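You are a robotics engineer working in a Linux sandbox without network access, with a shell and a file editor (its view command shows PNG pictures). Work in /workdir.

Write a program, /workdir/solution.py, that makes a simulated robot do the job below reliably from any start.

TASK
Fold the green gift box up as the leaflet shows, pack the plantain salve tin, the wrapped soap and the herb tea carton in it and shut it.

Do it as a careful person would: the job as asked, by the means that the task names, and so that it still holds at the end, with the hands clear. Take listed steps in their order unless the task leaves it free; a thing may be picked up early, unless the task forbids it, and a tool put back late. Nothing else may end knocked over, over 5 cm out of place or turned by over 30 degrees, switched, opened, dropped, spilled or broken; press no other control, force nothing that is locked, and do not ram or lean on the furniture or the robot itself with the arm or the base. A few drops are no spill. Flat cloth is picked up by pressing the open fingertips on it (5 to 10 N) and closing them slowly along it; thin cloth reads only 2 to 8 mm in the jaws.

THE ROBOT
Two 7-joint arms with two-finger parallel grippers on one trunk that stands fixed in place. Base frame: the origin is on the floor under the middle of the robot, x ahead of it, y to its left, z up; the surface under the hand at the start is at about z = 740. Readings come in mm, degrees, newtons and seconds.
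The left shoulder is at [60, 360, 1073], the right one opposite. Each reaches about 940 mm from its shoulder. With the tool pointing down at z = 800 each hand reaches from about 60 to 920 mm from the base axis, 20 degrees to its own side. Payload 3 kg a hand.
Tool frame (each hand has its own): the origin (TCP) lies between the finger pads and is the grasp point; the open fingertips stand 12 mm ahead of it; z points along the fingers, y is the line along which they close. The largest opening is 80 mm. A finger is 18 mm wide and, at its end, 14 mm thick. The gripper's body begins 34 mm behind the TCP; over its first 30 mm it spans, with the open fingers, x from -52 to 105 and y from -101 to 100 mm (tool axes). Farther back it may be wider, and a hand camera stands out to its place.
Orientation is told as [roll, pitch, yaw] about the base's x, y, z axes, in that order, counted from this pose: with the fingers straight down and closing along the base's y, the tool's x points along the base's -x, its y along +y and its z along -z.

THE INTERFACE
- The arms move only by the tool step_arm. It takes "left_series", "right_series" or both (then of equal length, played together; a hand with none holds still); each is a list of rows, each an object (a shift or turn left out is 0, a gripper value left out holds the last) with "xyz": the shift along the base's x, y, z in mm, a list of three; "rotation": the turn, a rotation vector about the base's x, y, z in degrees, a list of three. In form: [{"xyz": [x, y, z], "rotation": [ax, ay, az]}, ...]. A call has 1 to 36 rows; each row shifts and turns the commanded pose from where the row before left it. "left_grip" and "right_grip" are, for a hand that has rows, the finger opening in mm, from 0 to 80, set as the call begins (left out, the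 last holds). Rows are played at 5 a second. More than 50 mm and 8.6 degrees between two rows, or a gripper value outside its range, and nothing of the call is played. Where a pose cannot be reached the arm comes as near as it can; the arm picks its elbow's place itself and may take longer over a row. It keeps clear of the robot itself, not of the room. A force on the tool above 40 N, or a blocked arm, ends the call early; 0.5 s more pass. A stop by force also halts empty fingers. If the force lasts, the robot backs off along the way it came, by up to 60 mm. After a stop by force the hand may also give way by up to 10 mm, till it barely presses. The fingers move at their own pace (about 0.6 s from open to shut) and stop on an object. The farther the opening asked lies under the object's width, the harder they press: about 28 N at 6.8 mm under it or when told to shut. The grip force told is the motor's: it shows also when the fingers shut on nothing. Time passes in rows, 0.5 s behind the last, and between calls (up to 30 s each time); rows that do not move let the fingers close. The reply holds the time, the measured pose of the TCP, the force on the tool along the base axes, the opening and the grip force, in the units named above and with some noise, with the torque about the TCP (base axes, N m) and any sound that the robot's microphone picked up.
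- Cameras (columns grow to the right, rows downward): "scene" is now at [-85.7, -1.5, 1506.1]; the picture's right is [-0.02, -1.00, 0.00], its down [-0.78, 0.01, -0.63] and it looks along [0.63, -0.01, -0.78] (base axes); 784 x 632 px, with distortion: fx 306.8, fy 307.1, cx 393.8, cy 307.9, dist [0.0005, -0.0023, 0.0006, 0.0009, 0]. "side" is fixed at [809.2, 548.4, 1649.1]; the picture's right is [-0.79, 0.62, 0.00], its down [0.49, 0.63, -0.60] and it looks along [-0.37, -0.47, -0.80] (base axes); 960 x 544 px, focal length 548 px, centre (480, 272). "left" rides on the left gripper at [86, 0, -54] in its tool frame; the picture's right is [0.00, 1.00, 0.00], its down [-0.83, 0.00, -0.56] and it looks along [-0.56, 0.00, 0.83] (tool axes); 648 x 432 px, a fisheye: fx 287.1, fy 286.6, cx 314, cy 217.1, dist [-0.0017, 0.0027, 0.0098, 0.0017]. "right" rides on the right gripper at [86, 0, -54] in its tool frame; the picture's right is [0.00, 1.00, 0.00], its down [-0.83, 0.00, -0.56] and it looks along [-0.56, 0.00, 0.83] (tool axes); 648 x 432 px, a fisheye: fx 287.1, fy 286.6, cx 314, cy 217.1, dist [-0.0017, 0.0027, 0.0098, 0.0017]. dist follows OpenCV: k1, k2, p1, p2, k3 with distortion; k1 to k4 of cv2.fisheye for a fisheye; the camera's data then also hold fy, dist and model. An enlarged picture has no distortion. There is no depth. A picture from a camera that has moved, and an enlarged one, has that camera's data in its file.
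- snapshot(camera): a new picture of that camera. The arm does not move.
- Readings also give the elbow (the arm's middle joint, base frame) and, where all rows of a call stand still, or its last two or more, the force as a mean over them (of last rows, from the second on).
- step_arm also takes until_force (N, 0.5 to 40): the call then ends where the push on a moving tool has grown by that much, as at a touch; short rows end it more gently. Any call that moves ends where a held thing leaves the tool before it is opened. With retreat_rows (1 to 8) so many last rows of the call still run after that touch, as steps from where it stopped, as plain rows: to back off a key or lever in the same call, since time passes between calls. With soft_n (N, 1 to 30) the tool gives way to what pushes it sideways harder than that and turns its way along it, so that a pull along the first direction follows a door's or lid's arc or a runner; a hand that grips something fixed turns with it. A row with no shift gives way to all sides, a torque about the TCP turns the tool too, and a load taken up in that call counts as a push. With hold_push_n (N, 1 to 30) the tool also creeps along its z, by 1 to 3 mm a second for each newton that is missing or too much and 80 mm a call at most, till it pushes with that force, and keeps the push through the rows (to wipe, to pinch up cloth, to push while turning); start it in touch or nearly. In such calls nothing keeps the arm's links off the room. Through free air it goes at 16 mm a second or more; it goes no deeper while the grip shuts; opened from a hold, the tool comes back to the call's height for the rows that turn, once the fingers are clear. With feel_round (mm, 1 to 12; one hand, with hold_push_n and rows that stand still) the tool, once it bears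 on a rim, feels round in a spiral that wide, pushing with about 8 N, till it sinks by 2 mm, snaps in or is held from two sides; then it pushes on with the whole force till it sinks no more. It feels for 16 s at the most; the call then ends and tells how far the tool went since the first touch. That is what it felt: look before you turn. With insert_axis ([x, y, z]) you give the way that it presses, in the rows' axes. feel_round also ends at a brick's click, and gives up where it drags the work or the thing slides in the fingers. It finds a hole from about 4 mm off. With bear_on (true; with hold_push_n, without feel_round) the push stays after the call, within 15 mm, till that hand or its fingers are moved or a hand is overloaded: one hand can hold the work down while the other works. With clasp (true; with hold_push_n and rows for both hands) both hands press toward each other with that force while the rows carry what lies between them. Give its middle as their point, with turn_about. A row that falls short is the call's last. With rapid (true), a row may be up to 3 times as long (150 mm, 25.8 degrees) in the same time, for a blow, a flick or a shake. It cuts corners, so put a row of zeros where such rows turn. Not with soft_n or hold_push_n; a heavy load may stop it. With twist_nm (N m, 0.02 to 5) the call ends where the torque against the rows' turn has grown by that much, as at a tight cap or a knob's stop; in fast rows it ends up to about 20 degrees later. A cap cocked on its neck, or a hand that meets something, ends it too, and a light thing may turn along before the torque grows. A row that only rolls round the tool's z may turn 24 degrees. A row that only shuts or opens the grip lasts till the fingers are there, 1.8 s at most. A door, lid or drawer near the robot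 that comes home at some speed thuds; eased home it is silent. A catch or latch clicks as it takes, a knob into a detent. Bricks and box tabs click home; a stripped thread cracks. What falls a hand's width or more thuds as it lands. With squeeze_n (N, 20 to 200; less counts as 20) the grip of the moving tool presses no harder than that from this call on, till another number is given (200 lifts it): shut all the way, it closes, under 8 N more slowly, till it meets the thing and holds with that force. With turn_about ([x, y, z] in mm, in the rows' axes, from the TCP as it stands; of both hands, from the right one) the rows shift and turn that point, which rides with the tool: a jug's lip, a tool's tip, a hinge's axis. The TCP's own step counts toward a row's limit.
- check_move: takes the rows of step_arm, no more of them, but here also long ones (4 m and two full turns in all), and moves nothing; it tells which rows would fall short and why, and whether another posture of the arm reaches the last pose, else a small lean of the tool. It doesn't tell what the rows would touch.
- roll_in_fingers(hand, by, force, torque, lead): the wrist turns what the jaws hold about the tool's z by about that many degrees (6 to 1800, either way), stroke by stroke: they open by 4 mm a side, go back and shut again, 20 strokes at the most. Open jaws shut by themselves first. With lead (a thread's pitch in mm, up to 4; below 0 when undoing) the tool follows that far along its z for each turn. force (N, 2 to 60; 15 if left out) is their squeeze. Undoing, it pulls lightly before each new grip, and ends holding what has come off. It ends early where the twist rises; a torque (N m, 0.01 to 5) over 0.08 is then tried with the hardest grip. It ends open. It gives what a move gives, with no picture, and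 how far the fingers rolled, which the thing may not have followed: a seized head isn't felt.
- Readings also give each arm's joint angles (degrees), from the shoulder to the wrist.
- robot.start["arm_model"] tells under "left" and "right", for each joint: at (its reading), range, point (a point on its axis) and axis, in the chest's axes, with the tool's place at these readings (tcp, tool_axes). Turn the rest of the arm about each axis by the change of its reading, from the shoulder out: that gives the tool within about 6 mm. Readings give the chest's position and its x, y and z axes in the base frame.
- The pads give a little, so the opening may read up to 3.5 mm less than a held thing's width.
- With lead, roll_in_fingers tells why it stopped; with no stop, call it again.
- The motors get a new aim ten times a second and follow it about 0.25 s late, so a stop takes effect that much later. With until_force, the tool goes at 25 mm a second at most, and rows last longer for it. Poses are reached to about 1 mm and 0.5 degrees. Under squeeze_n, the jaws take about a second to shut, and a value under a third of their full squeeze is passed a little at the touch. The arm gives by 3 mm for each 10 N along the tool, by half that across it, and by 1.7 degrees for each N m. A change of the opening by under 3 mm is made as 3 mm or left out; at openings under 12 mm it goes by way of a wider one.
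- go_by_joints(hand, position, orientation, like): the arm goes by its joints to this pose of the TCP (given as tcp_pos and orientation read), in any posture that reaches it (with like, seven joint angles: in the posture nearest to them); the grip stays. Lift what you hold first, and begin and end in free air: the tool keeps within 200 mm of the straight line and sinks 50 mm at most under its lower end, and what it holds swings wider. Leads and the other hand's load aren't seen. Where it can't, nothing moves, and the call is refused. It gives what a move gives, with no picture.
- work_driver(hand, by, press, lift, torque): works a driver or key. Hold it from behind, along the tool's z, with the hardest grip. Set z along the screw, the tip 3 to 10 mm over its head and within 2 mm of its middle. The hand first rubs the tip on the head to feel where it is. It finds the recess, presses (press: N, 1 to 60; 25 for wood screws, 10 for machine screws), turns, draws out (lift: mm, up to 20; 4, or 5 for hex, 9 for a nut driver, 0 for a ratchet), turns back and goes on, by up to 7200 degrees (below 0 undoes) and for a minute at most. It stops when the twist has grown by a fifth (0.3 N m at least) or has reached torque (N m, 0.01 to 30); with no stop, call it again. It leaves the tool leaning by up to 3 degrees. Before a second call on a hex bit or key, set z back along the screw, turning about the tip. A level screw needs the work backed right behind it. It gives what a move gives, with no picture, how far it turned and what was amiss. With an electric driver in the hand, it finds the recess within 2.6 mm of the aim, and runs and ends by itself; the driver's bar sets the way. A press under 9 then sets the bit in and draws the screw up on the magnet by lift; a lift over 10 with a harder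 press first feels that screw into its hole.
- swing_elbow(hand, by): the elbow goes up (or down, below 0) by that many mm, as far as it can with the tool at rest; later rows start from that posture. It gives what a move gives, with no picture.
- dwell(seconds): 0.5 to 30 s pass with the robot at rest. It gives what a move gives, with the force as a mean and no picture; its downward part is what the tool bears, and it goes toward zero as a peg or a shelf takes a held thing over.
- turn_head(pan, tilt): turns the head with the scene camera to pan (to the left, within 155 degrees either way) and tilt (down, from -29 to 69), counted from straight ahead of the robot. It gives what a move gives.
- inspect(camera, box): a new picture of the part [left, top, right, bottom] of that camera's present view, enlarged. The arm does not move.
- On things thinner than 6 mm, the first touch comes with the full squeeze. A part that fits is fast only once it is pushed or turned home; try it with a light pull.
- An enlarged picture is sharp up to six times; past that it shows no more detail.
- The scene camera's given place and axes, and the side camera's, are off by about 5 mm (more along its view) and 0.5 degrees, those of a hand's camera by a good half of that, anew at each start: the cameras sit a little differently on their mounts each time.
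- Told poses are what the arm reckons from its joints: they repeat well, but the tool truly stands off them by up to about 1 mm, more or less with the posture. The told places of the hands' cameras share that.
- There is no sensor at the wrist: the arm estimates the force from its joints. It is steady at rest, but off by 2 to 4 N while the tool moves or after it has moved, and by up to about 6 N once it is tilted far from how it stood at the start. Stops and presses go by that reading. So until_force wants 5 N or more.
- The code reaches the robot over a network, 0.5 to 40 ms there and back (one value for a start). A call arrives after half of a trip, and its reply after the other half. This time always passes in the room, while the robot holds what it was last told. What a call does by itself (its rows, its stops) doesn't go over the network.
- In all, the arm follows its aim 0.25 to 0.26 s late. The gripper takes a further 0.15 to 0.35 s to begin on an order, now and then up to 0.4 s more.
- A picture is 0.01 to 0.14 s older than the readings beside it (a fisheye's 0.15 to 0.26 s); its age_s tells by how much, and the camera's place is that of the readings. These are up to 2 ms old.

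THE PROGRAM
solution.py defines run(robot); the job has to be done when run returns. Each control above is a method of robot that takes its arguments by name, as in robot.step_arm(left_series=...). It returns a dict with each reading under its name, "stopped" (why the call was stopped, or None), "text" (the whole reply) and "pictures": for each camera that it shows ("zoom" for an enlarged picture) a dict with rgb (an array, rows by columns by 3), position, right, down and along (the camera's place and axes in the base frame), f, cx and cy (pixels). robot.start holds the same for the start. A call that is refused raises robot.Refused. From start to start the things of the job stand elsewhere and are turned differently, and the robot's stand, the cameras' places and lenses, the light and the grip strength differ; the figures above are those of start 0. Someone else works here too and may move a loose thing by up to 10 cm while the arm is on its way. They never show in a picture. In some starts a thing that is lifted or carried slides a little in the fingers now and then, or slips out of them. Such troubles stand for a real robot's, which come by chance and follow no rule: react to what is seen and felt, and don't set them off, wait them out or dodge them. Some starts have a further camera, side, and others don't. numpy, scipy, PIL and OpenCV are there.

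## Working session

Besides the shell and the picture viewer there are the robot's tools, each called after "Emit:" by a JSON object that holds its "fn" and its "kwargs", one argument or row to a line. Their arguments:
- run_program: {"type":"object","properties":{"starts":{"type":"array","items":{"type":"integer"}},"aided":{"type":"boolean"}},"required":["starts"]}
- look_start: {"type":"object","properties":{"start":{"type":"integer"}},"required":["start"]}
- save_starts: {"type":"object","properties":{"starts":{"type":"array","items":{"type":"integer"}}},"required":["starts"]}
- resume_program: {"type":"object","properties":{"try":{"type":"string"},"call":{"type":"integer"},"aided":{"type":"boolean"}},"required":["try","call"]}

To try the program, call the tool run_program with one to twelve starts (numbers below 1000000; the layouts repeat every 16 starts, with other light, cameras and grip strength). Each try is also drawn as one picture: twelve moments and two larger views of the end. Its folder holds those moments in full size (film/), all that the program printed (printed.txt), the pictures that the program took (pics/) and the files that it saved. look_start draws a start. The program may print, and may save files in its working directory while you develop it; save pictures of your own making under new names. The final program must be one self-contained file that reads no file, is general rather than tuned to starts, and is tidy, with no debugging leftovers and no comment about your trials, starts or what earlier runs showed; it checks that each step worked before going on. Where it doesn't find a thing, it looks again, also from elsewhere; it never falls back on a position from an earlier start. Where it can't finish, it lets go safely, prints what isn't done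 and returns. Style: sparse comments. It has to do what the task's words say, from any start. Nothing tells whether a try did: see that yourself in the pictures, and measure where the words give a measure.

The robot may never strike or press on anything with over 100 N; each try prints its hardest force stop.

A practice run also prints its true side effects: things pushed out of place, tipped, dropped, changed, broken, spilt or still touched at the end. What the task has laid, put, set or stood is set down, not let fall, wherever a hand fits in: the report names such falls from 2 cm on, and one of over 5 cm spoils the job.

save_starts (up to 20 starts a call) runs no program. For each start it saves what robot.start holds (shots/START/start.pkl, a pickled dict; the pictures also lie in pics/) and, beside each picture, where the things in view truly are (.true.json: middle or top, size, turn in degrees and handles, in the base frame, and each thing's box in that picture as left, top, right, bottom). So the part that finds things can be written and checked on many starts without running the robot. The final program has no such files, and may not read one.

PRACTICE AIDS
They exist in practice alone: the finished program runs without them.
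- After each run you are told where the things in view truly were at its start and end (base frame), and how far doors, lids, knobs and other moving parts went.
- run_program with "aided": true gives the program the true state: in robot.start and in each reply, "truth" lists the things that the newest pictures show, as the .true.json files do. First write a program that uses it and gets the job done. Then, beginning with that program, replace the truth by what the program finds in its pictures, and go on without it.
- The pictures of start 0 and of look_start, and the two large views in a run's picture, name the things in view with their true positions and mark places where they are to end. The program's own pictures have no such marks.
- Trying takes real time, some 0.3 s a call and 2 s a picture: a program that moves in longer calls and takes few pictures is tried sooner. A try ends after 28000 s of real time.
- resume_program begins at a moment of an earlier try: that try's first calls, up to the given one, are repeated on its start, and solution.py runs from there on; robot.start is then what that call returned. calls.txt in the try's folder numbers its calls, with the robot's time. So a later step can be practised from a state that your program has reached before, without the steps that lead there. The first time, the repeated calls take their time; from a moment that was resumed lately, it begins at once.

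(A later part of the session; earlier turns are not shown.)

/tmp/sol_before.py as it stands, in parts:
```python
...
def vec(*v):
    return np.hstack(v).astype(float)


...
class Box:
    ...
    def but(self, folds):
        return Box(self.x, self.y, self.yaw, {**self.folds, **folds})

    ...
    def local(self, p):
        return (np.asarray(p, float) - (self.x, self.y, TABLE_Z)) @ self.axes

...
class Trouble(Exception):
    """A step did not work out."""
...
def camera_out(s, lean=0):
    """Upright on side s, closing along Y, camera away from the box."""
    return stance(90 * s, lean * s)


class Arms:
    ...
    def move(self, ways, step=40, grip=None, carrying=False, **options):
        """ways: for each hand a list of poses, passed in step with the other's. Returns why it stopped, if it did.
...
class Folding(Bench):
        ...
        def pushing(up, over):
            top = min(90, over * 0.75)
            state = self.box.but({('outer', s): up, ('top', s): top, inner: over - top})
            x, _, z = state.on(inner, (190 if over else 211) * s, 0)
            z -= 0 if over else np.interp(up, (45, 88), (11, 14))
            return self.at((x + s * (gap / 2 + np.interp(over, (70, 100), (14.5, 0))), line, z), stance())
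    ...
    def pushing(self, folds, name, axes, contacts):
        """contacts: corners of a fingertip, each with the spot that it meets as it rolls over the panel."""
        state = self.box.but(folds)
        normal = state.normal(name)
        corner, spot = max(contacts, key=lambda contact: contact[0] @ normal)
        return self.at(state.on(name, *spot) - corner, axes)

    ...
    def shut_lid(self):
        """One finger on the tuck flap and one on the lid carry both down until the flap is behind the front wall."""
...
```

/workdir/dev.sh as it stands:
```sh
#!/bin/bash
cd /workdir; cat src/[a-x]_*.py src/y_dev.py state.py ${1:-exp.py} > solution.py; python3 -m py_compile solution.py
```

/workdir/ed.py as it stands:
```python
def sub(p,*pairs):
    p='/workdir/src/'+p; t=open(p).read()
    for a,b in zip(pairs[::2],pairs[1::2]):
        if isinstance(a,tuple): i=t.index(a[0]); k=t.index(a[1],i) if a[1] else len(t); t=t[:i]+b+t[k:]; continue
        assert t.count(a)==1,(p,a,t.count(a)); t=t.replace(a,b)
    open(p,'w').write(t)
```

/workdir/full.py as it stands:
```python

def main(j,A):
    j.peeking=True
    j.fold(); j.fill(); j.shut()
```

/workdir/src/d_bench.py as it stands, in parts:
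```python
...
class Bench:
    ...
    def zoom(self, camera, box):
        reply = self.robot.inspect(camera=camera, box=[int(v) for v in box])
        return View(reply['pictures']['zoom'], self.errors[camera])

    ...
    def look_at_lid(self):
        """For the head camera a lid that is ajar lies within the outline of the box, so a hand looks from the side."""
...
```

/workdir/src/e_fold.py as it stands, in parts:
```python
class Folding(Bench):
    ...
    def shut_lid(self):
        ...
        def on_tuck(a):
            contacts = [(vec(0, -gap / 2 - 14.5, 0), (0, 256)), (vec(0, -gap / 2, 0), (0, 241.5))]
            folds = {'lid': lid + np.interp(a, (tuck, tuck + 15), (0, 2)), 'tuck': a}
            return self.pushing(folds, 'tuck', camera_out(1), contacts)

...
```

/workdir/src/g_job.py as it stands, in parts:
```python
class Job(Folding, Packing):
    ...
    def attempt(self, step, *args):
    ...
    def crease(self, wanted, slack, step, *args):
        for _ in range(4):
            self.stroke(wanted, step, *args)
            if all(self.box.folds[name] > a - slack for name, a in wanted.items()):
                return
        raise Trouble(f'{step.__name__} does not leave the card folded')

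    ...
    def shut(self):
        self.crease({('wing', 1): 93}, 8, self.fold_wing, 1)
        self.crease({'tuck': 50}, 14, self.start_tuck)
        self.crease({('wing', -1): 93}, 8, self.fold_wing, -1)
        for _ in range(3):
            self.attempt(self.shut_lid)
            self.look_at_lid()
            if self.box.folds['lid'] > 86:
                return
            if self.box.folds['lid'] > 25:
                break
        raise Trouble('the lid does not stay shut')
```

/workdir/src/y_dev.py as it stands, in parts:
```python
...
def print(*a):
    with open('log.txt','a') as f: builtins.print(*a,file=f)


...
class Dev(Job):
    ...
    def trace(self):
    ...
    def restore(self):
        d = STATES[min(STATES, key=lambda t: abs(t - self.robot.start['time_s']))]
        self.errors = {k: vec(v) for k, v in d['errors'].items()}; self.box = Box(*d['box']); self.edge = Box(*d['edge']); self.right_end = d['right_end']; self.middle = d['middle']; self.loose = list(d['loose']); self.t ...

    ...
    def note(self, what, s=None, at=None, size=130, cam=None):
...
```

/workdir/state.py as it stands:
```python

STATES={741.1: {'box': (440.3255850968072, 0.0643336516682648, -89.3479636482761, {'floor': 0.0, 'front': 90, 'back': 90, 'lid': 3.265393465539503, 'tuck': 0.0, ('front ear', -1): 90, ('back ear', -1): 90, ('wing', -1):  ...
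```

Emit:
{"fn": "run_program", "kwargs": {
  "starts": [88,89,91],
  "aided": true
}}

```text
start 88: the program ran to its end; ended at 57 s after 51 calls; force stops 0; side effects: none; picture: runs/097_start88/film.png
truly, at the start (base frame, mm): green gift box middle [576.0, -23.0, 741.0], turned -99.0 degrees; plantain salve tin middle [526.0, 216.0, 749.0], turned -160.0 degrees; green gift box inside top [580.0, -24.0, 743.0], turned -99.0 degrees; wrapped soap middle [716.0, 296.0, 749.0], turned -158.0 degrees; herb tea carton middle [737.0, -326.0, 749.0], turned 3.0 degrees; green gift box right inner wall middle [546.0, -206.0, 741.0], turned to 0.0 degrees (shut 90.0, open 0.0); green gift box right wall top middle [551.0, -175.0, 741.0], turned to 0.0 degrees (shut 90.0, open 0.0); green gift box right outer wall middle [556.0, -143.0, 741.0], turned to -0.0 degrees (shut 90.0, open 0.0); green gift box right front ear middle [479.0, -121.0, 741.0], turned to -0.0 degrees (shut 90.0, open 0.0); green gift box right back ear middle [636.0, -147.0, 741.0], turned to 0.0 degrees (shut 90.0, open 0.0); green gift box left inner wall middle [606.0, 160.0, 741.0], turned to 0.0 degrees (shut 90.0, open 0.0); green gift box left front ear middle [516.0, 101.0, 741.0], turned to -0.0 degrees (shut 90.0, open 0.0); green gift box left wall top middle [601.0, 129.0, 741.0], turned to 0.0 degrees (shut 90.0, open 0.0); green gift box left outer wall middle [596.0, 97.0, 741.0], turned to -0.0 degrees (shut 90.0, open 0.0); green gift box right lid wing middle [718.0, -151.0, 741.0], turned to 0.0 degrees (shut 90.0, open 0.0); green gift box front wall middle [497.0, -10.0, 741.0], turned to -0.0 degrees (shut 90.0, open 0.0)
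truly, at the end (base frame, mm): green gift box middle [576.0, -23.0, 741.0], turned -99.0 degrees; plantain salve tin middle [526.0, 216.0, 749.0], turned -160.0 degrees; green gift box inside top [580.0, -24.0, 743.0], turned -99.0 degrees; wrapped soap middle [716.0, 296.0, 749.0], turned -158.0 degrees; herb tea carton middle [737.0, -326.0, 749.0], turned 3.0 degrees; green gift box right inner wall middle [546.0, -206.0, 741.0], turned to 0.0 degrees (shut 90.0, open 0.0); green gift box right wall top middle [551.0, -175.0, 741.0], turned to 0.0 degrees (shut 90.0, open 0.0); green gift box right outer wall middle [556.0, -143.0, 741.0], turned to -0.0 degrees (shut 90.0, open 0.0); green gift box left inner wall middle [606.0, 160.0, 741.0], turned to 0.0 degrees (shut 90.0, open 0.0); green gift box right front ear middle [479.0, -121.0, 741.0], turned to -0.0 degrees (shut 90.0, open 0.0); green gift box right back ear middle [636.0, -147.0, 741.0], turned to 0.0 degrees (shut 90.0, open 0.0); green gift box left wall top middle [601.0, 129.0, 741.0], turned to 0.0 degrees (shut 90.0, open 0.0); green gift box left front ear middle [516.0, 101.0, 741.0], turned to -0.0 degrees (shut 90.0, open 0.0); green gift box left outer wall middle [596.0, 97.0, 741.0], turned to -0.0 degrees (shut 90.0, open 0.0); green gift box right lid wing middle [718.0, -151.0, 741.0], turned to 0.0 degrees (shut 90.0, open 0.0)
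truly, parts that move: green gift box right inner wall turns from 90 (shut) to 0 (open) degrees: 0 at the start, 0 to 0 on the way, 0 at the end; green gift box right wall top turns from 90 (shut) to 0 (open) degrees: 0 at the start, 0 to 0 on the way, 0 at the end; green gift box right outer wall turns from 90 (shut) to 0 (open) degrees: -0 at the start, -0 to -0 on the way, -0 at the end; green gift box right front ear turns from 90 (shut) to 0 (open) degrees: -0 at the start, -0 to -0 on the way, -0 at the end; green gift box right back ear turns from 90 (shut) to 0 (open) degrees: 0 at the start, 0 to 0 on the way, 0 at the end; green gift box left inner wall turns from 90 (shut) to 0 (open) degrees: 0 at the start, 0 to 0 on the way, 0 at the end; green gift box left front ear turns from 90 (shut) to 0 (open) degrees: -0 at the start, -0 to -0 on the way, -0 at the end; green gift box left wall top turns from 90 (shut) to 0 (open) degrees: 0 at the start, 0 to 0 on the way, 0 at the end

start 89: the program ran to its end; ended at 60 s after 51 calls; force stops 0; side effects: none; picture: runs/097_start89/film.png
truly, at the start (base frame, mm): green gift box middle [599.0, 170.0, 741.0], turned -137.0 degrees; plantain salve tin middle [524.0, 409.0, 749.0], turned -115.0 degrees; green gift box inside top [601.0, 167.0, 743.0], turned -137.0 degrees; wrapped soap middle [744.0, 420.0, 749.0], turned 59.0 degrees; herb tea carton middle [588.0, -175.0, 749.0], turned -167.0 degrees; green gift box right inner wall middle [463.0, 44.0, 741.0], turned to 0.0 degrees (shut 90.0, open 0.0); green gift box right wall top middle [486.0, 65.0, 741.0], turned to 0.0 degrees (shut 90.0, open 0.0); green gift box right back ear middle [570.0, 35.0, 741.0], turned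 to 0.0 degrees (shut 90.0, open 0.0); green gift box right outer wall middle [509.0, 87.0, 741.0], turned to -0.0 degrees (shut 90.0, open 0.0); green gift box right lid wing middle [633.0, -18.0, 741.0], turned to 0.0 degrees (shut 90.0, open 0.0); green gift box right front ear middle [462.0, 151.0, 741.0], turned to -0.0 degrees (shut 90.0, open 0.0); green gift box front wall middle [544.0, 229.0, 741.0], turned to 0.0 degrees (shut 90.0, open 0.0); green gift box back wall middle [654.0, 111.0, 741.0], turned to -0.0 degrees (shut 90.0, open 0.0); green gift box lid middle [708.0, 53.0, 741.0], turned to -0.0 degrees (shut 90.0, open 0.0); green gift box left front ear middle [627.0, 305.0, 741.0], turned to -0.0 degrees (shut 90.0, open 0.0); green gift box tuck flap middle [760.0, -3.0, 741.0], turned to -0.0 degrees (shut 90.0, open 0.0)
truly, at the end (base frame, mm): green gift box middle [599.0, 170.0, 741.0], turned -137.0 degrees; plantain salve tin middle [524.0, 409.0, 749.0], turned -115.0 degrees; green gift box inside top [601.0, 167.0, 743.0], turned -137.0 degrees; wrapped soap middle [744.0, 420.0, 749.0], turned 59.0 degrees; herb tea carton middle [588.0, -175.0, 749.0], turned -167.0 degrees; green gift box left front ear middle [627.0, 305.0, 741.0], turned to -0.0 degrees (shut 90.0, open 0.0); green gift box front wall middle [544.0, 229.0, 741.0], turned to 0.0 degrees (shut 90.0, open 0.0); green gift box right front ear middle [462.0, 151.0, 741.0], turned to -0.0 degrees (shut 90.0, open 0.0); green gift box left outer wall middle [688.0, 253.0, 741.0], turned to -0.0 degrees (shut 90.0, open 0.0); green gift box left wall top middle [711.0, 275.0, 741.0], turned to 0.0 degrees (shut 90.0, open 0.0); green gift box left inner wall middle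 [734.0, 296.0, 741.0], turned to 0.0 degrees (shut 90.0, open 0.0); green gift box right outer wall middle [509.0, 87.0, 741.0], turned to -0.0 degrees (shut 90.0, open 0.0); green gift box left back ear middle [735.0, 189.0, 741.0], turned to 0.0 degrees (shut 90.0, open 0.0); green gift box right wall top middle [486.0, 65.0, 741.0], turned to 0.0 degrees (shut 90.0, open 0.0); green gift box back wall middle [654.0, 111.0, 741.0], turned to -0.0 degrees (shut 90.0, open 0.0); green gift box right inner wall middle [463.0, 44.0, 741.0], turned to 0.0 degrees (shut 90.0, open 0.0)
truly, parts that move: green gift box right inner wall turns from 90 (shut) to 0 (open) degrees: 0 at the start, 0 to 0 on the way, 0 at the end; green gift box right wall top turns from 90 (shut) to 0 (open) degrees: 0 at the start, 0 to 0 on the way, 0 at the end; green gift box right back ear turns from 90 (shut) to 0 (open) degrees: 0 at the start, 0 to 0 on the way, 0 at the end; green gift box right outer wall turns from 90 (shut) to 0 (open) degrees: -0 at the start, -0 to -0 on the way, -0 at the end; green gift box right lid wing turns from 90 (shut) to 0 (open) degrees: 0 at the start, 0 to 0 on the way, 0 at the end; green gift box right front ear turns from 90 (shut) to 0 (open) degrees: -0 at the start, -0 to -0 on the way, -0 at the end; green gift box front wall turns from 90 (shut) to 0 (open) degrees: 0 at the start, 0 to 0 on the way, 0 at the end; green gift box back wall turns from 90 (shut) to 0 (open) degrees: -0 at the start, -0 to -0 on the way, -0 at the end

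start 91: the program ran to its end; ended at 57 s after 51 calls; force stops 0; side effects: none; picture: runs/097_start91/film.png
truly, at the start (base frame, mm): green gift box middle [458.0, -167.0, 741.0], turned 46.0 degrees; plantain salve tin middle [544.0, 318.0, 749.0], turned 81.0 degrees; green gift box inside top [455.0, -164.0, 743.0], turned 46.0 degrees; wrapped soap middle [504.0, 183.0, 749.0], turned -126.0 degrees; herb tea carton middle [500.0, -400.0, 749.0], turned 24.0 degrees; green gift box left front ear middle [436.0, -303.0, 741.0], turned to -0.0 degrees (shut 90.0, open 0.0); green gift box front wall middle [515.0, -223.0, 741.0], turned to -0.0 degrees (shut 90.0, open 0.0); green gift box left outer wall middle [372.0, -254.0, 741.0], turned to -0.0 degrees (shut 90.0, open 0.0); green gift box left wall top middle [350.0, -277.0, 741.0], turned to 0.0 degrees (shut 90.0, open 0.0); green gift box left inner wall middle [328.0, -299.0, 741.0], turned to 0.0 degrees (shut 90.0, open 0.0); green gift box right front ear middle [594.0, -142.0, 741.0], turned to -0.0 degrees (shut 90.0, open 0.0); green gift box left back ear middle [322.0, -192.0, 741.0], turned to 0.0 degrees (shut 90.0, open 0.0); green gift box back wall middle [400.0, -110.0, 741.0], turned to -0.0 degrees (shut 90.0, open 0.0); green gift box right lid wing middle [414.0, 19.0, 741.0], turned to 0.0 degrees (shut 90.0, open 0.0); green gift box right outer wall middle [543.0, -79.0, 741.0], turned to -0.0 degrees (shut 90.0, open 0.0); green gift box right back ear middle [480.0, -30.0, 741.0], turned to 0.0 degrees (shut 90.0, open 0.0)
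truly, at the end (base frame, mm): green gift box middle [458.0, -167.0, 741.0], turned 46.0 degrees; plantain salve tin middle [544.0, 318.0, 749.0], turned 81.0 degrees; green gift box inside top [455.0, -164.0, 743.0], turned 46.0 degrees; wrapped soap middle [504.0, 183.0, 749.0], turned -126.0 degrees; herb tea carton middle [500.0, -400.0, 749.0], turned 24.0 degrees; green gift box left front ear middle [436.0, -303.0, 741.0], turned to -0.0 degrees (shut 90.0, open 0.0); green gift box left wall top middle [350.0, -277.0, 741.0], turned to 0.0 degrees (shut 90.0, open 0.0); green gift box front wall middle [515.0, -223.0, 741.0], turned to -0.0 degrees (shut 90.0, open 0.0); green gift box left outer wall middle [372.0, -254.0, 741.0], turned to -0.0 degrees (shut 90.0, open 0.0); green gift box left inner wall middle [328.0, -299.0, 741.0], turned to 0.0 degrees (shut 90.0, open 0.0); green gift box left back ear middle [322.0, -192.0, 741.0], turned to 0.0 degrees (shut 90.0, open 0.0); green gift box right front ear middle [594.0, -142.0, 741.0], turned to -0.0 degrees (shut 90.0, open 0.0); green gift box back wall middle [400.0, -110.0, 741.0], turned to -0.0 degrees (shut 90.0, open 0.0); green gift box right outer wall middle [543.0, -79.0, 741.0], turned to -0.0 degrees (shut 90.0, open 0.0); green gift box left lid wing middle [271.0, -128.0, 741.0], turned to 0.0 degrees (shut 90.0, open 0.0); green gift box right wall top middle [565.0, -57.0, 741.0], turned to 0.0 degrees (shut 90.0, open 0.0)
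truly, parts that move: green gift box left front ear turns from 90 (shut) to 0 (open) degrees: -0 at the start, -0 to -0 on the way, -0 at the end; green gift box front wall turns from 90 (shut) to 0 (open) degrees: -0 at the start, -0 to -0 on the way, -0 at the end; green gift box left outer wall turns from 90 (shut) to 0 (open) degrees: -0 at the start, -0 to -0 on the way, -0 at the end; green gift box left wall top turns from 90 (shut) to 0 (open) degrees: 0 at the start, 0 to 0 on the way, 0 at the end; green gift box left inner wall turns from 90 (shut) to 0 (open) degrees: 0 at the start, 0 to 0 on the way, 0 at the end; green gift box right front ear turns from 90 (shut) to 0 (open) degrees: -0 at the start, -0 to -0 on the way, -0 at the end; green gift box left back ear turns from 90 (shut) to 0 (open) degrees: 0 at the start, 0 to 0 on the way, 0 at the end; green gift box back wall turns from 90 (shut) to 0 (open) degrees: -0 at the start, -0 to -0 on the way, -0 at the end
```

```bash
cd /workdir && for i in 88 89 91; do grep -h "^(" runs/097_start$i/log.txt; done; sed -n 1091p runs/094_start82/solution.py; grep -n "shut_lid" runs/094_start*/log.txt runs/088_start*/log.txt | cut -c1-170; sed -n '600,642p' runs/095_start90/calls.txt | tr '\n' ';'; sed -n 70,120p src/y_dev.py; cat sts.py
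```

```text
(135, 210) True [576.8 -23.  260.3] (np.float64(428.8), np.float64(-92.0), np.float64(463.5))
(130, 260) True [576.9 -23.  260.4] (np.float64(428.8), np.float64(-92.0), np.float64(463.5))
(170, 230) True [576.1 -23.1 260.6] (np.float64(427.3), np.float64(-92.0), np.float64(463.5))
(135, 210) True [598.1 169.6 223. ] (np.float64(453.3), np.float64(-86.5), np.float64(334.5))
(130, 260) True [598.2 169.4 222.9] (np.float64(453.3), np.float64(-86.5), np.float64(334.5))
(170, 230) True [598.2 169.5 223. ] (np.float64(453.3), np.float64(-86.5), np.float64(334.5))
(135, 210) True [ 457.5 -166.8   45.7] (np.float64(334.8), np.float64(-94.0), np.float64(514.5))
(130, 260) True [ 457.4 -166.7   45.6] (np.float64(337.6), np.float64(-93.5), np.float64(516.0))
(170, 230) True [ 457.2 -166.7   45.6] (np.float64(334.8), np.float64(-94.0), np.float64(514.5))
        self.arms.go({1: [astride(a) for a in sweep(lid + 8, 68)]}, 4)
runs/094_start51/log.txt:109:[1025.8] ! ['attempt:1320', 'shut_lid:1093'] stopped in row 4 (right hand): the held thing left the tool; the commanded pose is now the
runs/094_start71/log.txt:103:[1001.8] ! ['attempt:1320', 'shut_lid:1093'] stopped in row 4 (right hand): the held thing left the tool; the commanded pose is now the
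runs/094_start75/log.txt:105:[1001.3] ! ['attempt:1320', 'shut_lid:1093'] stopped in row 4 (right hand): the held thing left the tool; the commanded pose is now the
runs/094_start76/log.txt:111:[1031.5] ! ['attempt:1320', 'shut_lid:1093'] stopped in row 4 (right hand): the held thing left the tool; the commanded pose is now the
runs/094_start77/log.txt:105:[948.7] ! ['attempt:1320', 'shut_lid:1093'] stopped in row 4 (right hand): the held thing left the tool; the commanded pose is now the
runs/094_start78/log.txt:111:[1014.9] ! ['attempt:1320', 'shut_lid:1093'] stopped in row 6 (right hand): the held thing left the tool; the commanded pose is now the
runs/094_start79/log.txt:99:[942.6] ! ['attempt:1320', 'shut_lid:1093'] stopped in row 5 (right hand): the held thing left the tool; the commanded pose is now the
runs/094_start80/log.txt:93:[911.1] ! ['attempt:1320', 'shut_lid:1093'] stopped in row 5 (right hand): the held thing left the tool; the commanded pose is now the
runs/094_start81/log.txt:115:[1004.2] ! ['attempt:1320', 'shut_lid:1093'] stopped in row 6 (right hand): the held thing left the tool; the commanded pose is now the
runs/094_start82/log.txt:102:[996.1] ! ['attempt:1320', 'shut_lid:1091'] stopped in row 7 (right hand): the force on the tool passed its limit at 45 N (the reading
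runs/094_start82/log.txt:103:[1000.3] ! ['attempt:1320', 'shut_lid:1091'] stopped in row 8 (right hand): the force on the tool passed its limit at 46 N (the reading
runs/094_start82/log.txt:104:[1004.6] ! ['attempt:1320', 'shut_lid:1091'] stopped in row 8 (right hand): the force on the tool passed its limit at 46 N (the reading
runs/094_start82/log.txt:105:[1009.0] ! ['attempt:1320', 'shut_lid:1091'] stopped in row 8 (right hand): the force on the tool passed its limit at 46 N (the reading
runs/094_start82/log.txt:106:shut_lid: a move was cut short: stopped in row 8 (right hand): the force on the tool passed its limit at 46 N (the readings are from after th
runs/094_start82/log.txt:110:[1056.8] ! ['attempt:1320', 'shut_lid:1093'] stopped in row 4 (right hand): the held thing left the tool; the commanded pose is now the
runs/094_start83/log.txt:105:[969.4] ! ['attempt:1320', 'shut_lid:1093'] stopped in row 5 (right hand): the held thing left the tool; the commanded pose is now the
runs/088_start64/log.txt:88:[879.9] ! ['attempt:1294', 'shut_lid:1080'] stopped in row 4 (right hand): the held thing left the tool; the commanded pose is now the
runs/088_start65/log.txt:122:[1101.4] ! ['attempt:1294', 'shut_lid:1080'] stopped in row 4 (right hand): the held thing left the tool; the commanded pose is now the
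runs/088_start66/log.txt:105:[949.6] ! ['attempt:1294', 'shut_lid:1080'] stopped in row 5 (right hand): the held thing left the tool; the commanded pose is now the
runs/088_start67/log.txt:98:[928.5] ! ['attempt:1294', 'shut_lid:1080'] stopped in row 4 (right hand): the held thing left the tool; the commanded pose is now the
runs/088_start68/log.txt:104:[1023.7] ! ['attempt:1294', 'shut_lid:1080'] stopped in row 5 (right hand): the held thing left the tool; the commanded pose is now the
runs/088_start69/log.txt:137:[1087.3] ! ['attempt:1294', 'shut_lid:1080'] stopped in row 4 (right hand): the held thing left the tool; the commanded pose is now the
runs/088_start70/log.txt:102:[978.2] ! ['attempt:1294', 'shut_lid:1080'] stopped in row 4 (right hand): the held thing left the tool; the commanded pose is now the
runs/088_start72/log.txt:101:[961.2] ! ['attempt:1294', 'shut_lid:1080'] stopped in row 5 (right hand): the held thing left the tool; the commanded pose is now the
runs/088_start73/log.txt:96:[935.3] ! ['attempt:1294', 'shut_lid:1080'] stopped in row 5 (right hand): the held thing left the tool; the commanded pose is now the
runs/088_start74/log.txt:116:[986.2] ! ['attempt:1294', 'shut_lid:1080'] stopped in row 4 (right hand): the held thing left the tool; the commanded pose is now the
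600 1041.3 s step_arm;601 1042.3 s dwell;602 1043.2 s step_arm;603 1045.1 s step_arm;604 1046.1 s dwell;605 1047.0 s step_arm;606 1047.7 s step_arm;607 1049.8 s step_arm;608 1051.8 s step_arm;609 1053.9 s step_arm;610 1056.0 s step_arm;611 1060.9 s step_arm;612 1061.7 s go_by_joints;613 1062.6 s go_by_joints;614 1062.6 s inspect;615 1067.9 s step_arm;616 1067.9 s inspect;617 1072.4 s step_arm;618 1073.2 s go_by_joints;619 1077.5 s step_arm;620 1079.0 s step_arm;621 1081.3 s step_arm;622 1082.4 s step_arm;623 1084.8 s step_arm;624 1085.5 s step_arm;625 1088.6 s step_arm;626 1094.7 s step_arm;627 1096.2 s step_arm;628 1097.2 s dwell;629 1098.3 s step_arm;630 1100.4 s step_arm;631 1108.9 s dwell;632 1110.4 s step_arm;633 1112.3 s step_arm;634 1114.2 s step_arm;635 1119.7 s step_arm;636 1120.4 s go_by_joints;637 1121.1 s go_by_joints;638 1121.1 s inspect;639 1126.3 s step_arm;640 1126.3 s inspect;641 1130.9 s step_arm;642 1131.6 s go_by_joints;        d = STATES[min(STATES, key=lambda t: abs(t - self.robot.start['time_s']))]
        self.errors = {k: vec(v) for k, v in d['errors'].items()}; self.box = Box(*d['box']); self.edge = Box(*d['edge']); self.right_end = d['right_end']; self.middle = d['middle']; self.loose = list(d['loose']); self.turn_head(0)

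    def peek(self, P, size, cam):
        if cam not in self.cams or cam in ('left', 'right'):
            self.cams[cam] = self.robot.snapshot(camera=cam)['pictures'][cam]
        p = self.cams[cam]
        d = vec(P) - p['position']; z = d @ p['along']
        u, v = p['cx'] + p['f'] * (d @ p['right']) / z, p['cy'] + p['f'] * (d @ p['down']) / z
        H, W = p['rgb'].shape[:2]; h = size * p['f'] / z * .75; w = h * W / H
        r = self.robot.inspect(camera=cam, box=[int(max(0, u - w)), int(max(0, v - h)), int(min(W, u + w)), int(min(H, v + h))])
        self.n += 1
        return r.get('truth') or []

    def note(self, what, s=None, at=None, size=130, cam=None):
        t = f"[{self.arms.reply['time_s']:.0f}] {what}:"
        if s:
            t += f" {HAND[s][0]} p{self.box.local(self.arms.pose(s)[0])} e{(self.arms.pose(s)[0] - self.arms.aim[s][0]) @ self.box.axes} F{self.arms.force(s) @ self.box.axes} g{self.arms.opening(s)}"
            if what == 'fail': t += f" q{vec(self.arms.reply[HAND[s] + '_joint angles']).round().astype(int)}"
        if at is not None and self.peeking:
            self.truth = self.peek(self.box.world(at), size, cam or self.cam)
            self.angles = {NAMES[x['name'][15:]]: x['now'] for x in self.truth if 'now' in x}
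            t += ' ' + ' '.join(f'{short(n)}={a:.0f}' for n, a in self.angles.items() if abs(a - self.last.get(n, 0)) > 1.2); self.last.update({n: a for n, a in self.angles.items() if abs(a - self.last.get(n, 0)) > 1.2})
            for x in self.truth:
                if x['name'] == 'green gift box':
                    t += f" box{self.box.local(x['centre'])} yaw{wrap(x['yaw'] - self.box.yaw):.1f} tilt{x['tilt']}"
                    B = Box(*x['centre'][:2], x['yaw'])
                    t += ''.join(f" {n}{B.local(g['centre']).round().astype(int)}{wrap(g['yaw'] - 90 - B.yaw, 180) * (n != 'tin'):.0f}/{g['tilt']}" for n in FULL for g in self.truth if g['name'] == FULL[n] and np.linalg.norm(B.local(g['centre'])) < 150)
        print(t)

    def rod(self, what, s, cam=None):
        self.note(what, s, (80 * s, 0, 30), 60, cam or HAND[s])
        if not self.peeking: return
        f = {n: self.angles.get((n, s), np.nan) for n in ('outer', 'top', 'inner')}
        print('      ', *f.values(), 'rod', self.box.but({(n, s): a for n, a in f.items()}).on(('inner', s), 212.8 * s, 0, 1.5)[::2].round(2), 'ff', self.arms.reply[HAND[s] + '_finger_force'])


def tray(*a):
    return Box(*a).but({n: 90 for n in PANELS if n not in ('floor', 'lid', 'tuck') and n[0] != 'wing'})


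def run(robot):
    j = Dev(robot)
    try:
        main(j, j.arms)
    except (Trouble, robot.Refused) as e:
        import traceback
        for p in (print, builtins.print): p(e, [f'{f.name}:{f.lineno}' for f in traceback.extract_tb(e.__traceback__)][2:])
        for s in HAND: j.note('fail', s)
"""sts.py RUN_startN:t ... -> resume calls (last call at or before t) and state.py with the last look before each"""
import sys,glob,pickle,numpy as np
np.set_printoptions(legacy='1.25')
out={}
for a in sys.argv[1:]:
    r,t=a.split(':'); t=float(t)
    d=max((d for d in (pickle.load(open(f,'rb')) for f in sorted(glob.glob(f'/workdir/runs/{r}/look*.pkl'))) if d['t']<=t),key=lambda d:d['n'])
    S={k:d[k] for k in('box','edge','right_end','middle','loose')}; S['errors']={k:list(v) for k,v in d['errors'].items()}
    l=[l.split() for l in open(f'/workdir/runs/{r}/calls.txt') if l[0].isdigit() and float(l.split()[1])<=t][-1]
    out[float(l[1])]=S; print(r,l)
open('/workdir/state.py','w').write(f'\nSTATES={out!r}\n')
```

```bash
cd /workdir && python3 sts.py 094_start82:977.1 && grep -n "def shut_lid" -A36 src/e_*.py | tail -16 && cat > exp.py <<'E'

def main(j,A):
    j.restore()
    go=A.go; n=[0]
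    def spy(ways,step=40,*a,**k):
        if step==4 and 1 in ways and len(ways[1])>8:
            j.peeking=True
            for p in [A.aim[1]]+ways[1][:5]:
                r=A.move({1:[p]},4)
                j.note('astride',1,(0,30,150),110,'left')
                print('   aim',j.box.local(p[0]),vec(A.reply['right_joint angles']).round(),A.reply['right_moment'],r)
                if r: break
            raise Trouble('enough')
        return go(ways,step,*a,**k)
    A.go=spy
    j.shut_lid()
E
./dev.sh exp.py
```

```text
094_start82 ['575', '977.1', 's', 'inspect']
317-        def on_lid(a, lean, y):
318-            turn = rot('x', lean)
319-            return self.pushing({'lid': a}, 'lid', turn @ camera_out(1), [(turn @ (0, gap / 2, 0), (0, y))])
320-        first = on_tuck(tuck)
321-        self.stand_by(1, camera_out(1), from_side(-1, 80))
322-        self.hold_side(-1, 89, -1.5, 78)
323-        self.arms.go({1: [self.at((200, -20, 240), camera_out(1)), (first[0] + (0, 0, 40), first[1])]}, grip={1: gap})
324-        self.arms.go({1: [(first[0] + (0, 0, 8), first[1])]})
325-        self.arms.go({1: [on_tuck(a) for a in sweep(tuck, 98)]}, 6)
326-        self.arms.go({1: [astride(a) for a in sweep(lid + 8, 68)]}, 4)
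327-        self.note('lid 68', 1, (0, 0, 90), 130)
328-        self.arms.go({1: [on_lid(72, 6, 173), on_lid(77, 0, 176), on_lid(88, 0, 180), on_lid(94, 0, 180)]}, 4)
329-        self.note('pressed', 1, (0, 0, 60), 130)
330-        self.arms.wait(8)
331-        self.arms.go({1: [self.offset(1, 0, 0, 70)]}, 15)
332-        self.free_side(-1)
```

Emit:
{"fn": "resume_program", "kwargs": {
  "try": "094_start82",
  "call": 575,
  "aided": true
}}

```text
start 82: the program ran to its end; ended at 1013 s after 25 calls; force stops 5, the hardest at 52 N; side effects: gift lid is still touched; gift flap is still touched; gift left roll is still touched; picture: runs/098_start82/film.png
truly, at the start (base frame, mm): green gift box middle [501.0, 62.0, 741.0], turned -70.0 degrees; plantain salve tin middle [428.0, 348.0, 749.0], turned 88.0 degrees; green gift box inside top [505.0, 63.0, 743.0], turned -70.0 degrees; wrapped soap middle [782.0, 352.0, 749.0], turned -129.0 degrees; herb tea carton middle [710.0, -170.0, 749.0], turned 58.0 degrees; green gift box right inner wall middle [564.0, -112.0, 741.0], turned to 0.0 degrees (shut 90.0, open 0.0); green gift box right wall top middle [553.0, -83.0, 741.0], turned to 0.0 degrees (shut 90.0, open 0.0); green gift box right outer wall middle [543.0, -53.0, 741.0], turned to -0.0 degrees (shut 90.0, open 0.0); green gift box right back ear middle [614.0, -17.0, 741.0], turned to 0.0 degrees (shut 90.0, open 0.0); green gift box left lid wing middle [617.0, 214.0, 741.0], turned to 0.0 degrees (shut 90.0, open 0.0); green gift box right front ear middle [465.0, -71.0, 741.0], turned to -0.0 degrees (shut 90.0, open 0.0); green gift box right lid wing middle [687.0, 21.0, 741.0], turned to 0.0 degrees (shut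 90.0, open 0.0); green gift box left back ear middle [537.0, 195.0, 741.0], turned to 0.0 degrees (shut 90.0, open 0.0); green gift box left inner wall middle [437.0, 236.0, 741.0], turned to 0.0 degrees (shut 90.0, open 0.0); green gift box back wall middle [577.0, 90.0, 741.0], turned to -0.0 degrees (shut 90.0, open 0.0); green gift box left wall top middle [448.0, 207.0, 741.0], turned to 0.0 degrees (shut 90.0, open 0.0)
truly, at the end (base frame, mm): green gift box middle [440.0, 50.0, 741.0], turned -89.0 degrees; plantain salve tin middle [437.0, 50.0, 752.0], turned 86.0 degrees; green gift box inside top [444.0, 50.0, 743.0], turned -89.0 degrees; wrapped soap middle [442.0, 98.0, 752.0], turned 174.0 degrees; herb tea carton middle [444.0, 0.0, 752.0], turned 4.0 degrees; green gift box left wall top middle [439.0, 140.0, 798.0], turned to 94.8 degrees (shut 90.0, open 0.0); green gift box tuck flap middle [460.0, 51.0, 898.0], turned to 89.7 degrees (shut 90.0, open 0.0); green gift box left outer wall middle [439.0, 144.0, 770.0], turned to 89.6 degrees (shut 90.0, open 0.0); green gift box left inner wall middle [439.0, 137.0, 770.0], turned to 84.9 degrees (shut 90.0, open 0.0); green gift box left lid wing middle [467.0, 131.0, 848.0], turned to 94.7 degrees (shut 90.0, open 0.0); green gift box left back ear middle [469.0, 141.0, 769.0], turned to 89.5 degrees (shut 90.0, open 0.0); green gift box left front ear middle [410.0, 140.0, 769.0], turned to 89.5 degrees (shut 90.0, open 0.0); green gift box lid middle [489.0, 51.0, 849.0], turned to 4.9 degrees (shut 90.0, open 0.0); green gift box right lid wing middle [470.0, -30.0, 848.0], turned to 94.8 degrees (shut 90.0, open 0.0); green gift box back wall middle [493.0, 51.0, 770.0], turned to 89.7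 degrees (shut 90.0, open 0.0); green gift box front wall middle [388.0, 50.0, 770.0], turned to 90.0 degrees (shut 90.0, open 0.0)
truly, parts that move: green gift box right inner wall turns from 90 (shut) to 0 (open) degrees: 0 at the start, -0.1 to 110.4 on the way, 85.3 at the end; green gift box right wall top turns from 90 (shut) to 0 (open) degrees: 0 at the start, -0.2 to 95.1 on the way, 95 at the end; green gift box right outer wall turns from 90 (shut) to 0 (open) degrees: -0 at the start, -0 to 90.4 on the way, 89.6 at the end; green gift box right back ear turns from 90 (shut) to 0 (open) degrees: 0 at the start, -22.6 to 138.9 on the way, 89.5 at the end; green gift box left lid wing turns from 90 (shut) to 0 (open) degrees: 0 at the start, 0 to 158.9 on the way, 94.7 at the end; green gift box right front ear turns from 90 (shut) to 0 (open) degrees: -0 at the start, -14.2 to 131.7 on the way, 89.5 at the end; green gift box right lid wing turns from 90 (shut) to 0 (open) degrees: 0 at the start, 0 to 159.1 on the way, 94.8 at the end; green gift box left back ear turns from 90 (shut) to 0 (open) degrees: 0 at the start, -22.6 to 131 on the way, 89.5 at the end
enough ['shut_lid:1096', 'spy:1553']
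```

```bash
cd /workdir && cut -c1-230 runs/098_start82/log.txt; ls runs/098_start82/pics/*zoom.png; python3 -c "
from PIL import Image
import glob
fs=sorted(glob.glob('runs/098_start82/pics/*zoom.png'))
W=Image.new('RGB',(450*len(fs),450))
for k,f in enumerate(fs):
    i=Image.open(f); i.thumbnail((450,450)); W.paste(i,(k*450,0))
W.save('/tmp/z88.png')
"; for d in runs/094_* runs/088_*; do grep "wingL=" $d/log.txt | head -1 | grep -o "lid=[^ ]* tuck=[^ ]*"; done | tr '\n' ';'
```

```text
[998] astride: r p[ -0.6  31.1 161. ] e[-0.6  1.1  8.2] F[ 1.7  0.1 15.5] g40.5 tuck=92 topL=94 outerL=90 innerL=85 feL=90 beL=89 wingL=95 wingR=95 front=90 back=90 box[ 0.9 -0.5  1. ] yaw-0.8 tilt0 soap[-48   3  12]-7/0 tin[ 1 -4
   aim [ -0.   29.9 152.8] [ 31.  18.  14. 120.  -7.  42. -42.] [-0.1, -0.07, -0.11] None
[999.5] ! ['shut_lid:1096', 'spy:1549'] stopped in row 6 (right hand): the force on the tool passed its limit at 52 N (the reading
[1004.6] ! ['shut_lid:1096', 'spy:1549'] stopped in row 8 (right hand): the force on the tool passed its limit at 47 N (the reading
[1009.0] ! ['shut_lid:1096', 'spy:1549'] stopped in row 8 (right hand): the force on the tool passed its limit at 45 N (the reading
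[1013.3] ! ['shut_lid:1096', 'spy:1549'] stopped in row 8 (right hand): the force on the tool passed its limit at 46 N (the reading
[1013] astride: r p[ -0.5  24.5 159. ] e[0. 0. 0.] F[-0.3  0.3  7.1] g40.5 tuck=90 lid=5 box[ 0.9 -0.5  1. ] yaw-0.8 tilt0 soap[-48   3  12]-7/0 tin[ 0 -3 12]0/0 carton[50  3 12]3/0
   aim [ -0.   15.9 135.8] [ 32.  17.  14. 122.  -9.  40. -40.] [-0.04, 0.03, -0.21] stopped in row 8 (right hand): the force on the tool passed its limit at 46 N (the readings are from after the stop); the commanded pose is now t
enough ['shut_lid:1096', 'spy:1553']
[1013] fail: l p[-84.2   4.9  67.8] e[4.8 6.4 5.6] F[-1.8  0.8  6. ] g78.3 q[  3  33   0 140  93  82   7]
[1013] fail: r p[ -0.5  24.5 159. ] e[0. 0. 0.] F[-0.3  0.3  7.1] g40.5 q[ 32  17  14 122  -9  40 -40]
runs/098_start82/pics/630_zoom.png
runs/098_start82/pics/642_zoom.png
runs/098_start82/pics/655_zoom.png
lid=3 tuck=53;lid=3 tuck=52;lid=3 tuck=54;lid=4 tuck=54;lid=3 tuck=54;lid=3 tuck=53;lid=3 tuck=54;lid=3 tuck=54;lid=-0 tuck=54;lid=4 tuck=53;lid=3 tuck=54;lid=3 tuck=55;lid=2 tuck=53;lid=4 tuck=52;lid=2 tuck=54;lid=3 tuck=55;lid=3 tuck=52;lid=3 tuck=53;lid=3 tuck=54;lid=3 tuck=54;
```

View /tmp/z88.png

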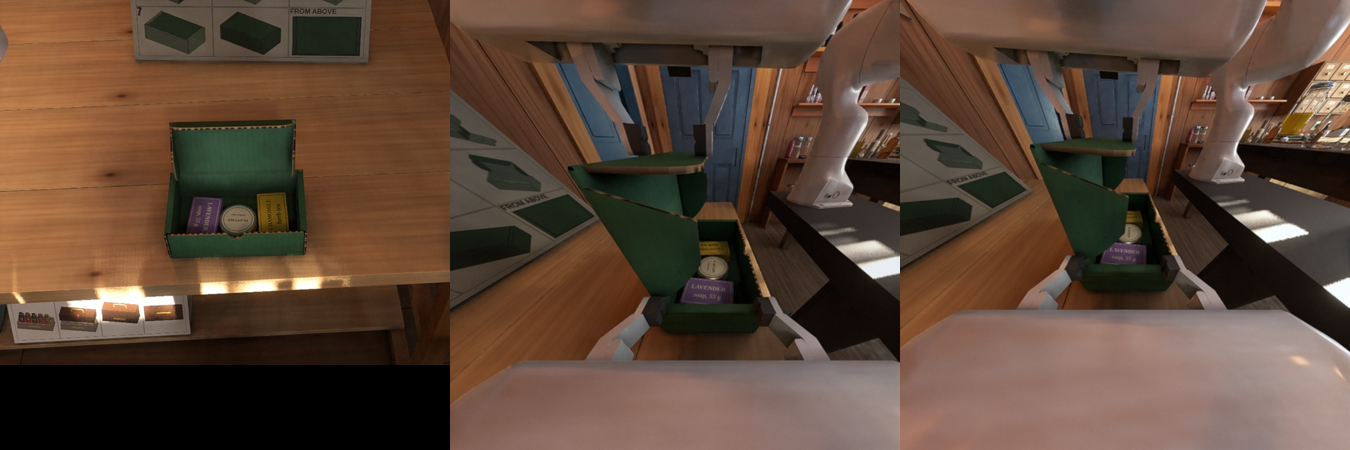

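```bash
cd /workdir && ls src && python3 - <<'E'
from ed import sub
import glob,os
e=os.path.basename(glob.glob('/workdir/src/e_*.py')[0])
sub(e,"folds = {'lid': lid + np.interp(a, (tuck, tuck + 15), (0, 2)), 'tuck': a}\n            return self.pushing(folds, 'tuck', camera_out(1), contacts)",
"return self.pushing({'lid': lid, 'tuck': a}, 'tuck', camera_out(1), contacts)")
sub('g_job.py',"""        self.crease({('wing', -1): 93}, 8, self.fold_wing, -1)
""","""        self.crease({('wing', -1): 93}, 8, self.fold_wing, -1)
        self.box = self.box.but({'lid': min(3, self.box.folds['lid'])})  # the bent flap can make it seem to lean
""")
E
cat > exp.py <<'E'

def main(j,A):
    j.restore()
    j.box = j.box.but({'lid': min(3, j.box.folds['lid'])})
    j.cam='left'; j.trace()
    j.attempt(j.shut_lid); j.look_at_lid()
E
./dev.sh exp.py
```

```text
a_model.py
b_arms.py
c_sight.py
d_bench.py
e_fold.py
f_pack.py
g_job.py
y_dev.py
z_run.py
```

Emit:
{"fn": "resume_program", "kwargs": {
  "try": "094_start82",
  "call": 575,
  "aided": true
}}

```text
start 82: the program ran to its end; ended at 1039 s after 58 calls; force stops 0; side effects: none; picture: runs/099_start82/film.png
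truly, at the start (base frame, mm): green gift box middle [501.0, 62.0, 741.0], turned -70.0 degrees; plantain salve tin middle [428.0, 348.0, 749.0], turned 88.0 degrees; green gift box inside top [505.0, 63.0, 743.0], turned -70.0 degrees; wrapped soap middle [782.0, 352.0, 749.0], turned -129.0 degrees; herb tea carton middle [710.0, -170.0, 749.0], turned 58.0 degrees; green gift box right inner wall middle [564.0, -112.0, 741.0], turned to 0.0 degrees (shut 90.0, open 0.0); green gift box right wall top middle [553.0, -83.0, 741.0], turned to 0.0 degrees (shut 90.0, open 0.0); green gift box right outer wall middle [543.0, -53.0, 741.0], turned to -0.0 degrees (shut 90.0, open 0.0); green gift box right back ear middle [614.0, -17.0, 741.0], turned to 0.0 degrees (shut 90.0, open 0.0); green gift box left lid wing middle [617.0, 214.0, 741.0], turned to 0.0 degrees (shut 90.0, open 0.0); green gift box right front ear middle [465.0, -71.0, 741.0], turned to -0.0 degrees (shut 90.0, open 0.0); green gift box right lid wing middle [687.0, 21.0, 741.0], turned to 0.0 degrees (shut 90.0, open 0.0); green gift box left back ear middle [537.0, 195.0, 741.0], turned to 0.0 degrees (shut 90.0, open 0.0); green gift box left inner wall middle [437.0, 236.0, 741.0], turned to 0.0 degrees (shut 90.0, open 0.0); green gift box back wall middle [577.0, 90.0, 741.0], turned to -0.0 degrees (shut 90.0, open 0.0); green gift box left wall top middle [448.0, 207.0, 741.0], turned to 0.0 degrees (shut 90.0, open 0.0)
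truly, at the end (base frame, mm): green gift box middle [440.0, 50.0, 742.0], turned -89.0 degrees; plantain salve tin middle [437.0, 49.0, 752.0], turned 87.0 degrees; green gift box inside top [444.0, 50.0, 743.0], turned -89.0 degrees; wrapped soap middle [442.0, 98.0, 752.0], turned 174.0 degrees; herb tea carton middle [444.0, 0.0, 753.0], turned 4.0 degrees; green gift box left wall top middle [438.0, 140.0, 798.0], turned to 94.8 degrees (shut 90.0, open 0.0); green gift box left outer wall middle [438.0, 143.0, 770.0], turned to 89.5 degrees (shut 90.0, open 0.0); green gift box left inner wall middle [439.0, 137.0, 770.0], turned to 84.8 degrees (shut 90.0, open 0.0); green gift box left lid wing middle [439.0, 130.0, 776.0], turned to 94.7 degrees (shut 90.0, open 0.0); green gift box lid middle [440.0, 50.0, 796.0], turned to 91.3 degrees (shut 90.0, open 0.0); green gift box right wall top middle [442.0, -40.0, 798.0], turned to 93.8 degrees (shut 90.0, open 0.0); green gift box back wall middle [492.0, 51.0, 770.0], turned to 91.3 degrees (shut 90.0, open 0.0); green gift box right outer wall middle [442.0, -44.0, 770.0], turned to 89.5 degrees (shut 90.0, open 0.0); green gift box tuck flap middle [390.0, 49.0, 769.0], turned to 88.3 degrees (shut 90.0, open 0.0); green gift box front wall middle [387.0, 49.0, 770.0], turned to 89.2 degrees (shut 90.0, open 0.0); green gift box right inner wall middle [442.0, -36.0, 770.0], turned to 85.4 degrees (shut 90.0, open 0.0)
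truly, parts that move: green gift box right inner wall turns from 90 (shut) to 0 (open) degrees: 0 at the start, 0 to 85.4 on the way, 85.4 at the end; green gift box right wall top turns from 90 (shut) to 0 (open) degrees: 0 at the start, 0 to 95 on the way, 93.8 at the end; green gift box right outer wall turns from 90 (shut) to 0 (open) degrees: -0 at the start, -0 to 89.6 on the way, 89.5 at the end; green gift box right back ear turns from 90 (shut) to 0 (open) degrees: 0 at the start, 0 to 0 on the way, 0 at the end; green gift box left lid wing turns from 90 (shut) to 0 (open) degrees: 0 at the start, 0 to 94.8 on the way, 94.7 at the end; green gift box right front ear turns from 90 (shut) to 0 (open) degrees: -0 at the start, -0 to 89.5 on the way, 89.5 at the end; green gift box right lid wing turns from 90 (shut) to 0 (open) degrees: 0 at the start, 0 to 94.8 on the way, 94.8 at the end; green gift box left back ear turns from 90 (shut) to 0 (open) degrees: 0 at the start, 0 to 0 on the way, 0 at the end
```

```bash
cd /workdir && grep shut_lid runs/099_start82/log.txt | cut -c1-170; ./dev.sh full.py; cat b.sh
```

```text
[991] shut_lid:1092 l[-87 -1 68]F[ 2 -2 22] r[ 0 48 232]F[0 1 1]:  box[ 0.9 -0.5  2. ] yaw-0.8 tilt0 soap[-48   3  12]-7/0 tin[ 1 -4 12]0/0 carton[50  3 13]3/0
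[992] shut_lid:1093 l[-87 -1 68]F[ 1 -2 24] r[ 0 48 200]F[-1 0 2]:  box[ 0.9 -0.5  2. ] yaw-0.8 tilt0 soap[-48   3  12]-7/0 tin[ 1 -4 12]0/0 carton[50  3 13]3/0
[995] shut_lid:1094 l[-87 -1 68]F[ 1 -1 23] r[ 0 36 157]F[-1 0 5]: tuck=97 box[ 0.9 -0.5  2. ] yaw-0.8 tilt0 soap[-48   3  12]-7/0 tin[ 1 -4 12]0/0 carton[50  3 13]3/0
[1002] shut_lid:1095 l[-87 -1 68]F[ 1 -1 22] r[ 0 -26 79]F[-2 -2 6]: tuck=111 lid=64 back=91 box[ 0.9 -0.5  1. ] yaw-0.8 tilt0 soap[-48   3  12]-7/0 tin[ 1 -3 12]0/0 cart
[1004.1] ! ['attempt:1324', 'shut_lid:1097'] stopped in row 5 (right hand): the held thing left the tool; the commanded pose is now the
[1008] shut_lid:1097 l[-86 0 68]F[ 1 0 24] r[ -1 -38 57]F[-1 2 7]: lid=91 tuck=88 box[ 0.9 -0.5  1. ] yaw-0.8 tilt0 soap[-48   3  12]-7/0 tin[ 1 -3 12]0/0 carton[50  3 12
[1018] shut_lid:1100 l[-86 0 68]F[ 1 0 24] r[ 0 -38 126]F[0 2 0]: topR=94 box[ 0.9 -0.5  1. ] yaw-0.8 tilt0 soap[-48   3  12]-7/0 tin[ 1 -3 12]0/0 carton[50  3 12]3/0
for d in runs/$1_*; do echo "== ${d#*start} $(tail -3 $d/log.txt | grep Box | tail -1 | grep -o 'lid=[0-9/]*') $(cat $d/printed.txt | cut -c1-80)"; grep -E '^[a-z_]+:|passed its limit' $d/log.txt | sed 's/the force on the tool passed its limit//; s/a move was cut short//' | cut -c1-110 | uniq -c | head -12; done
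```

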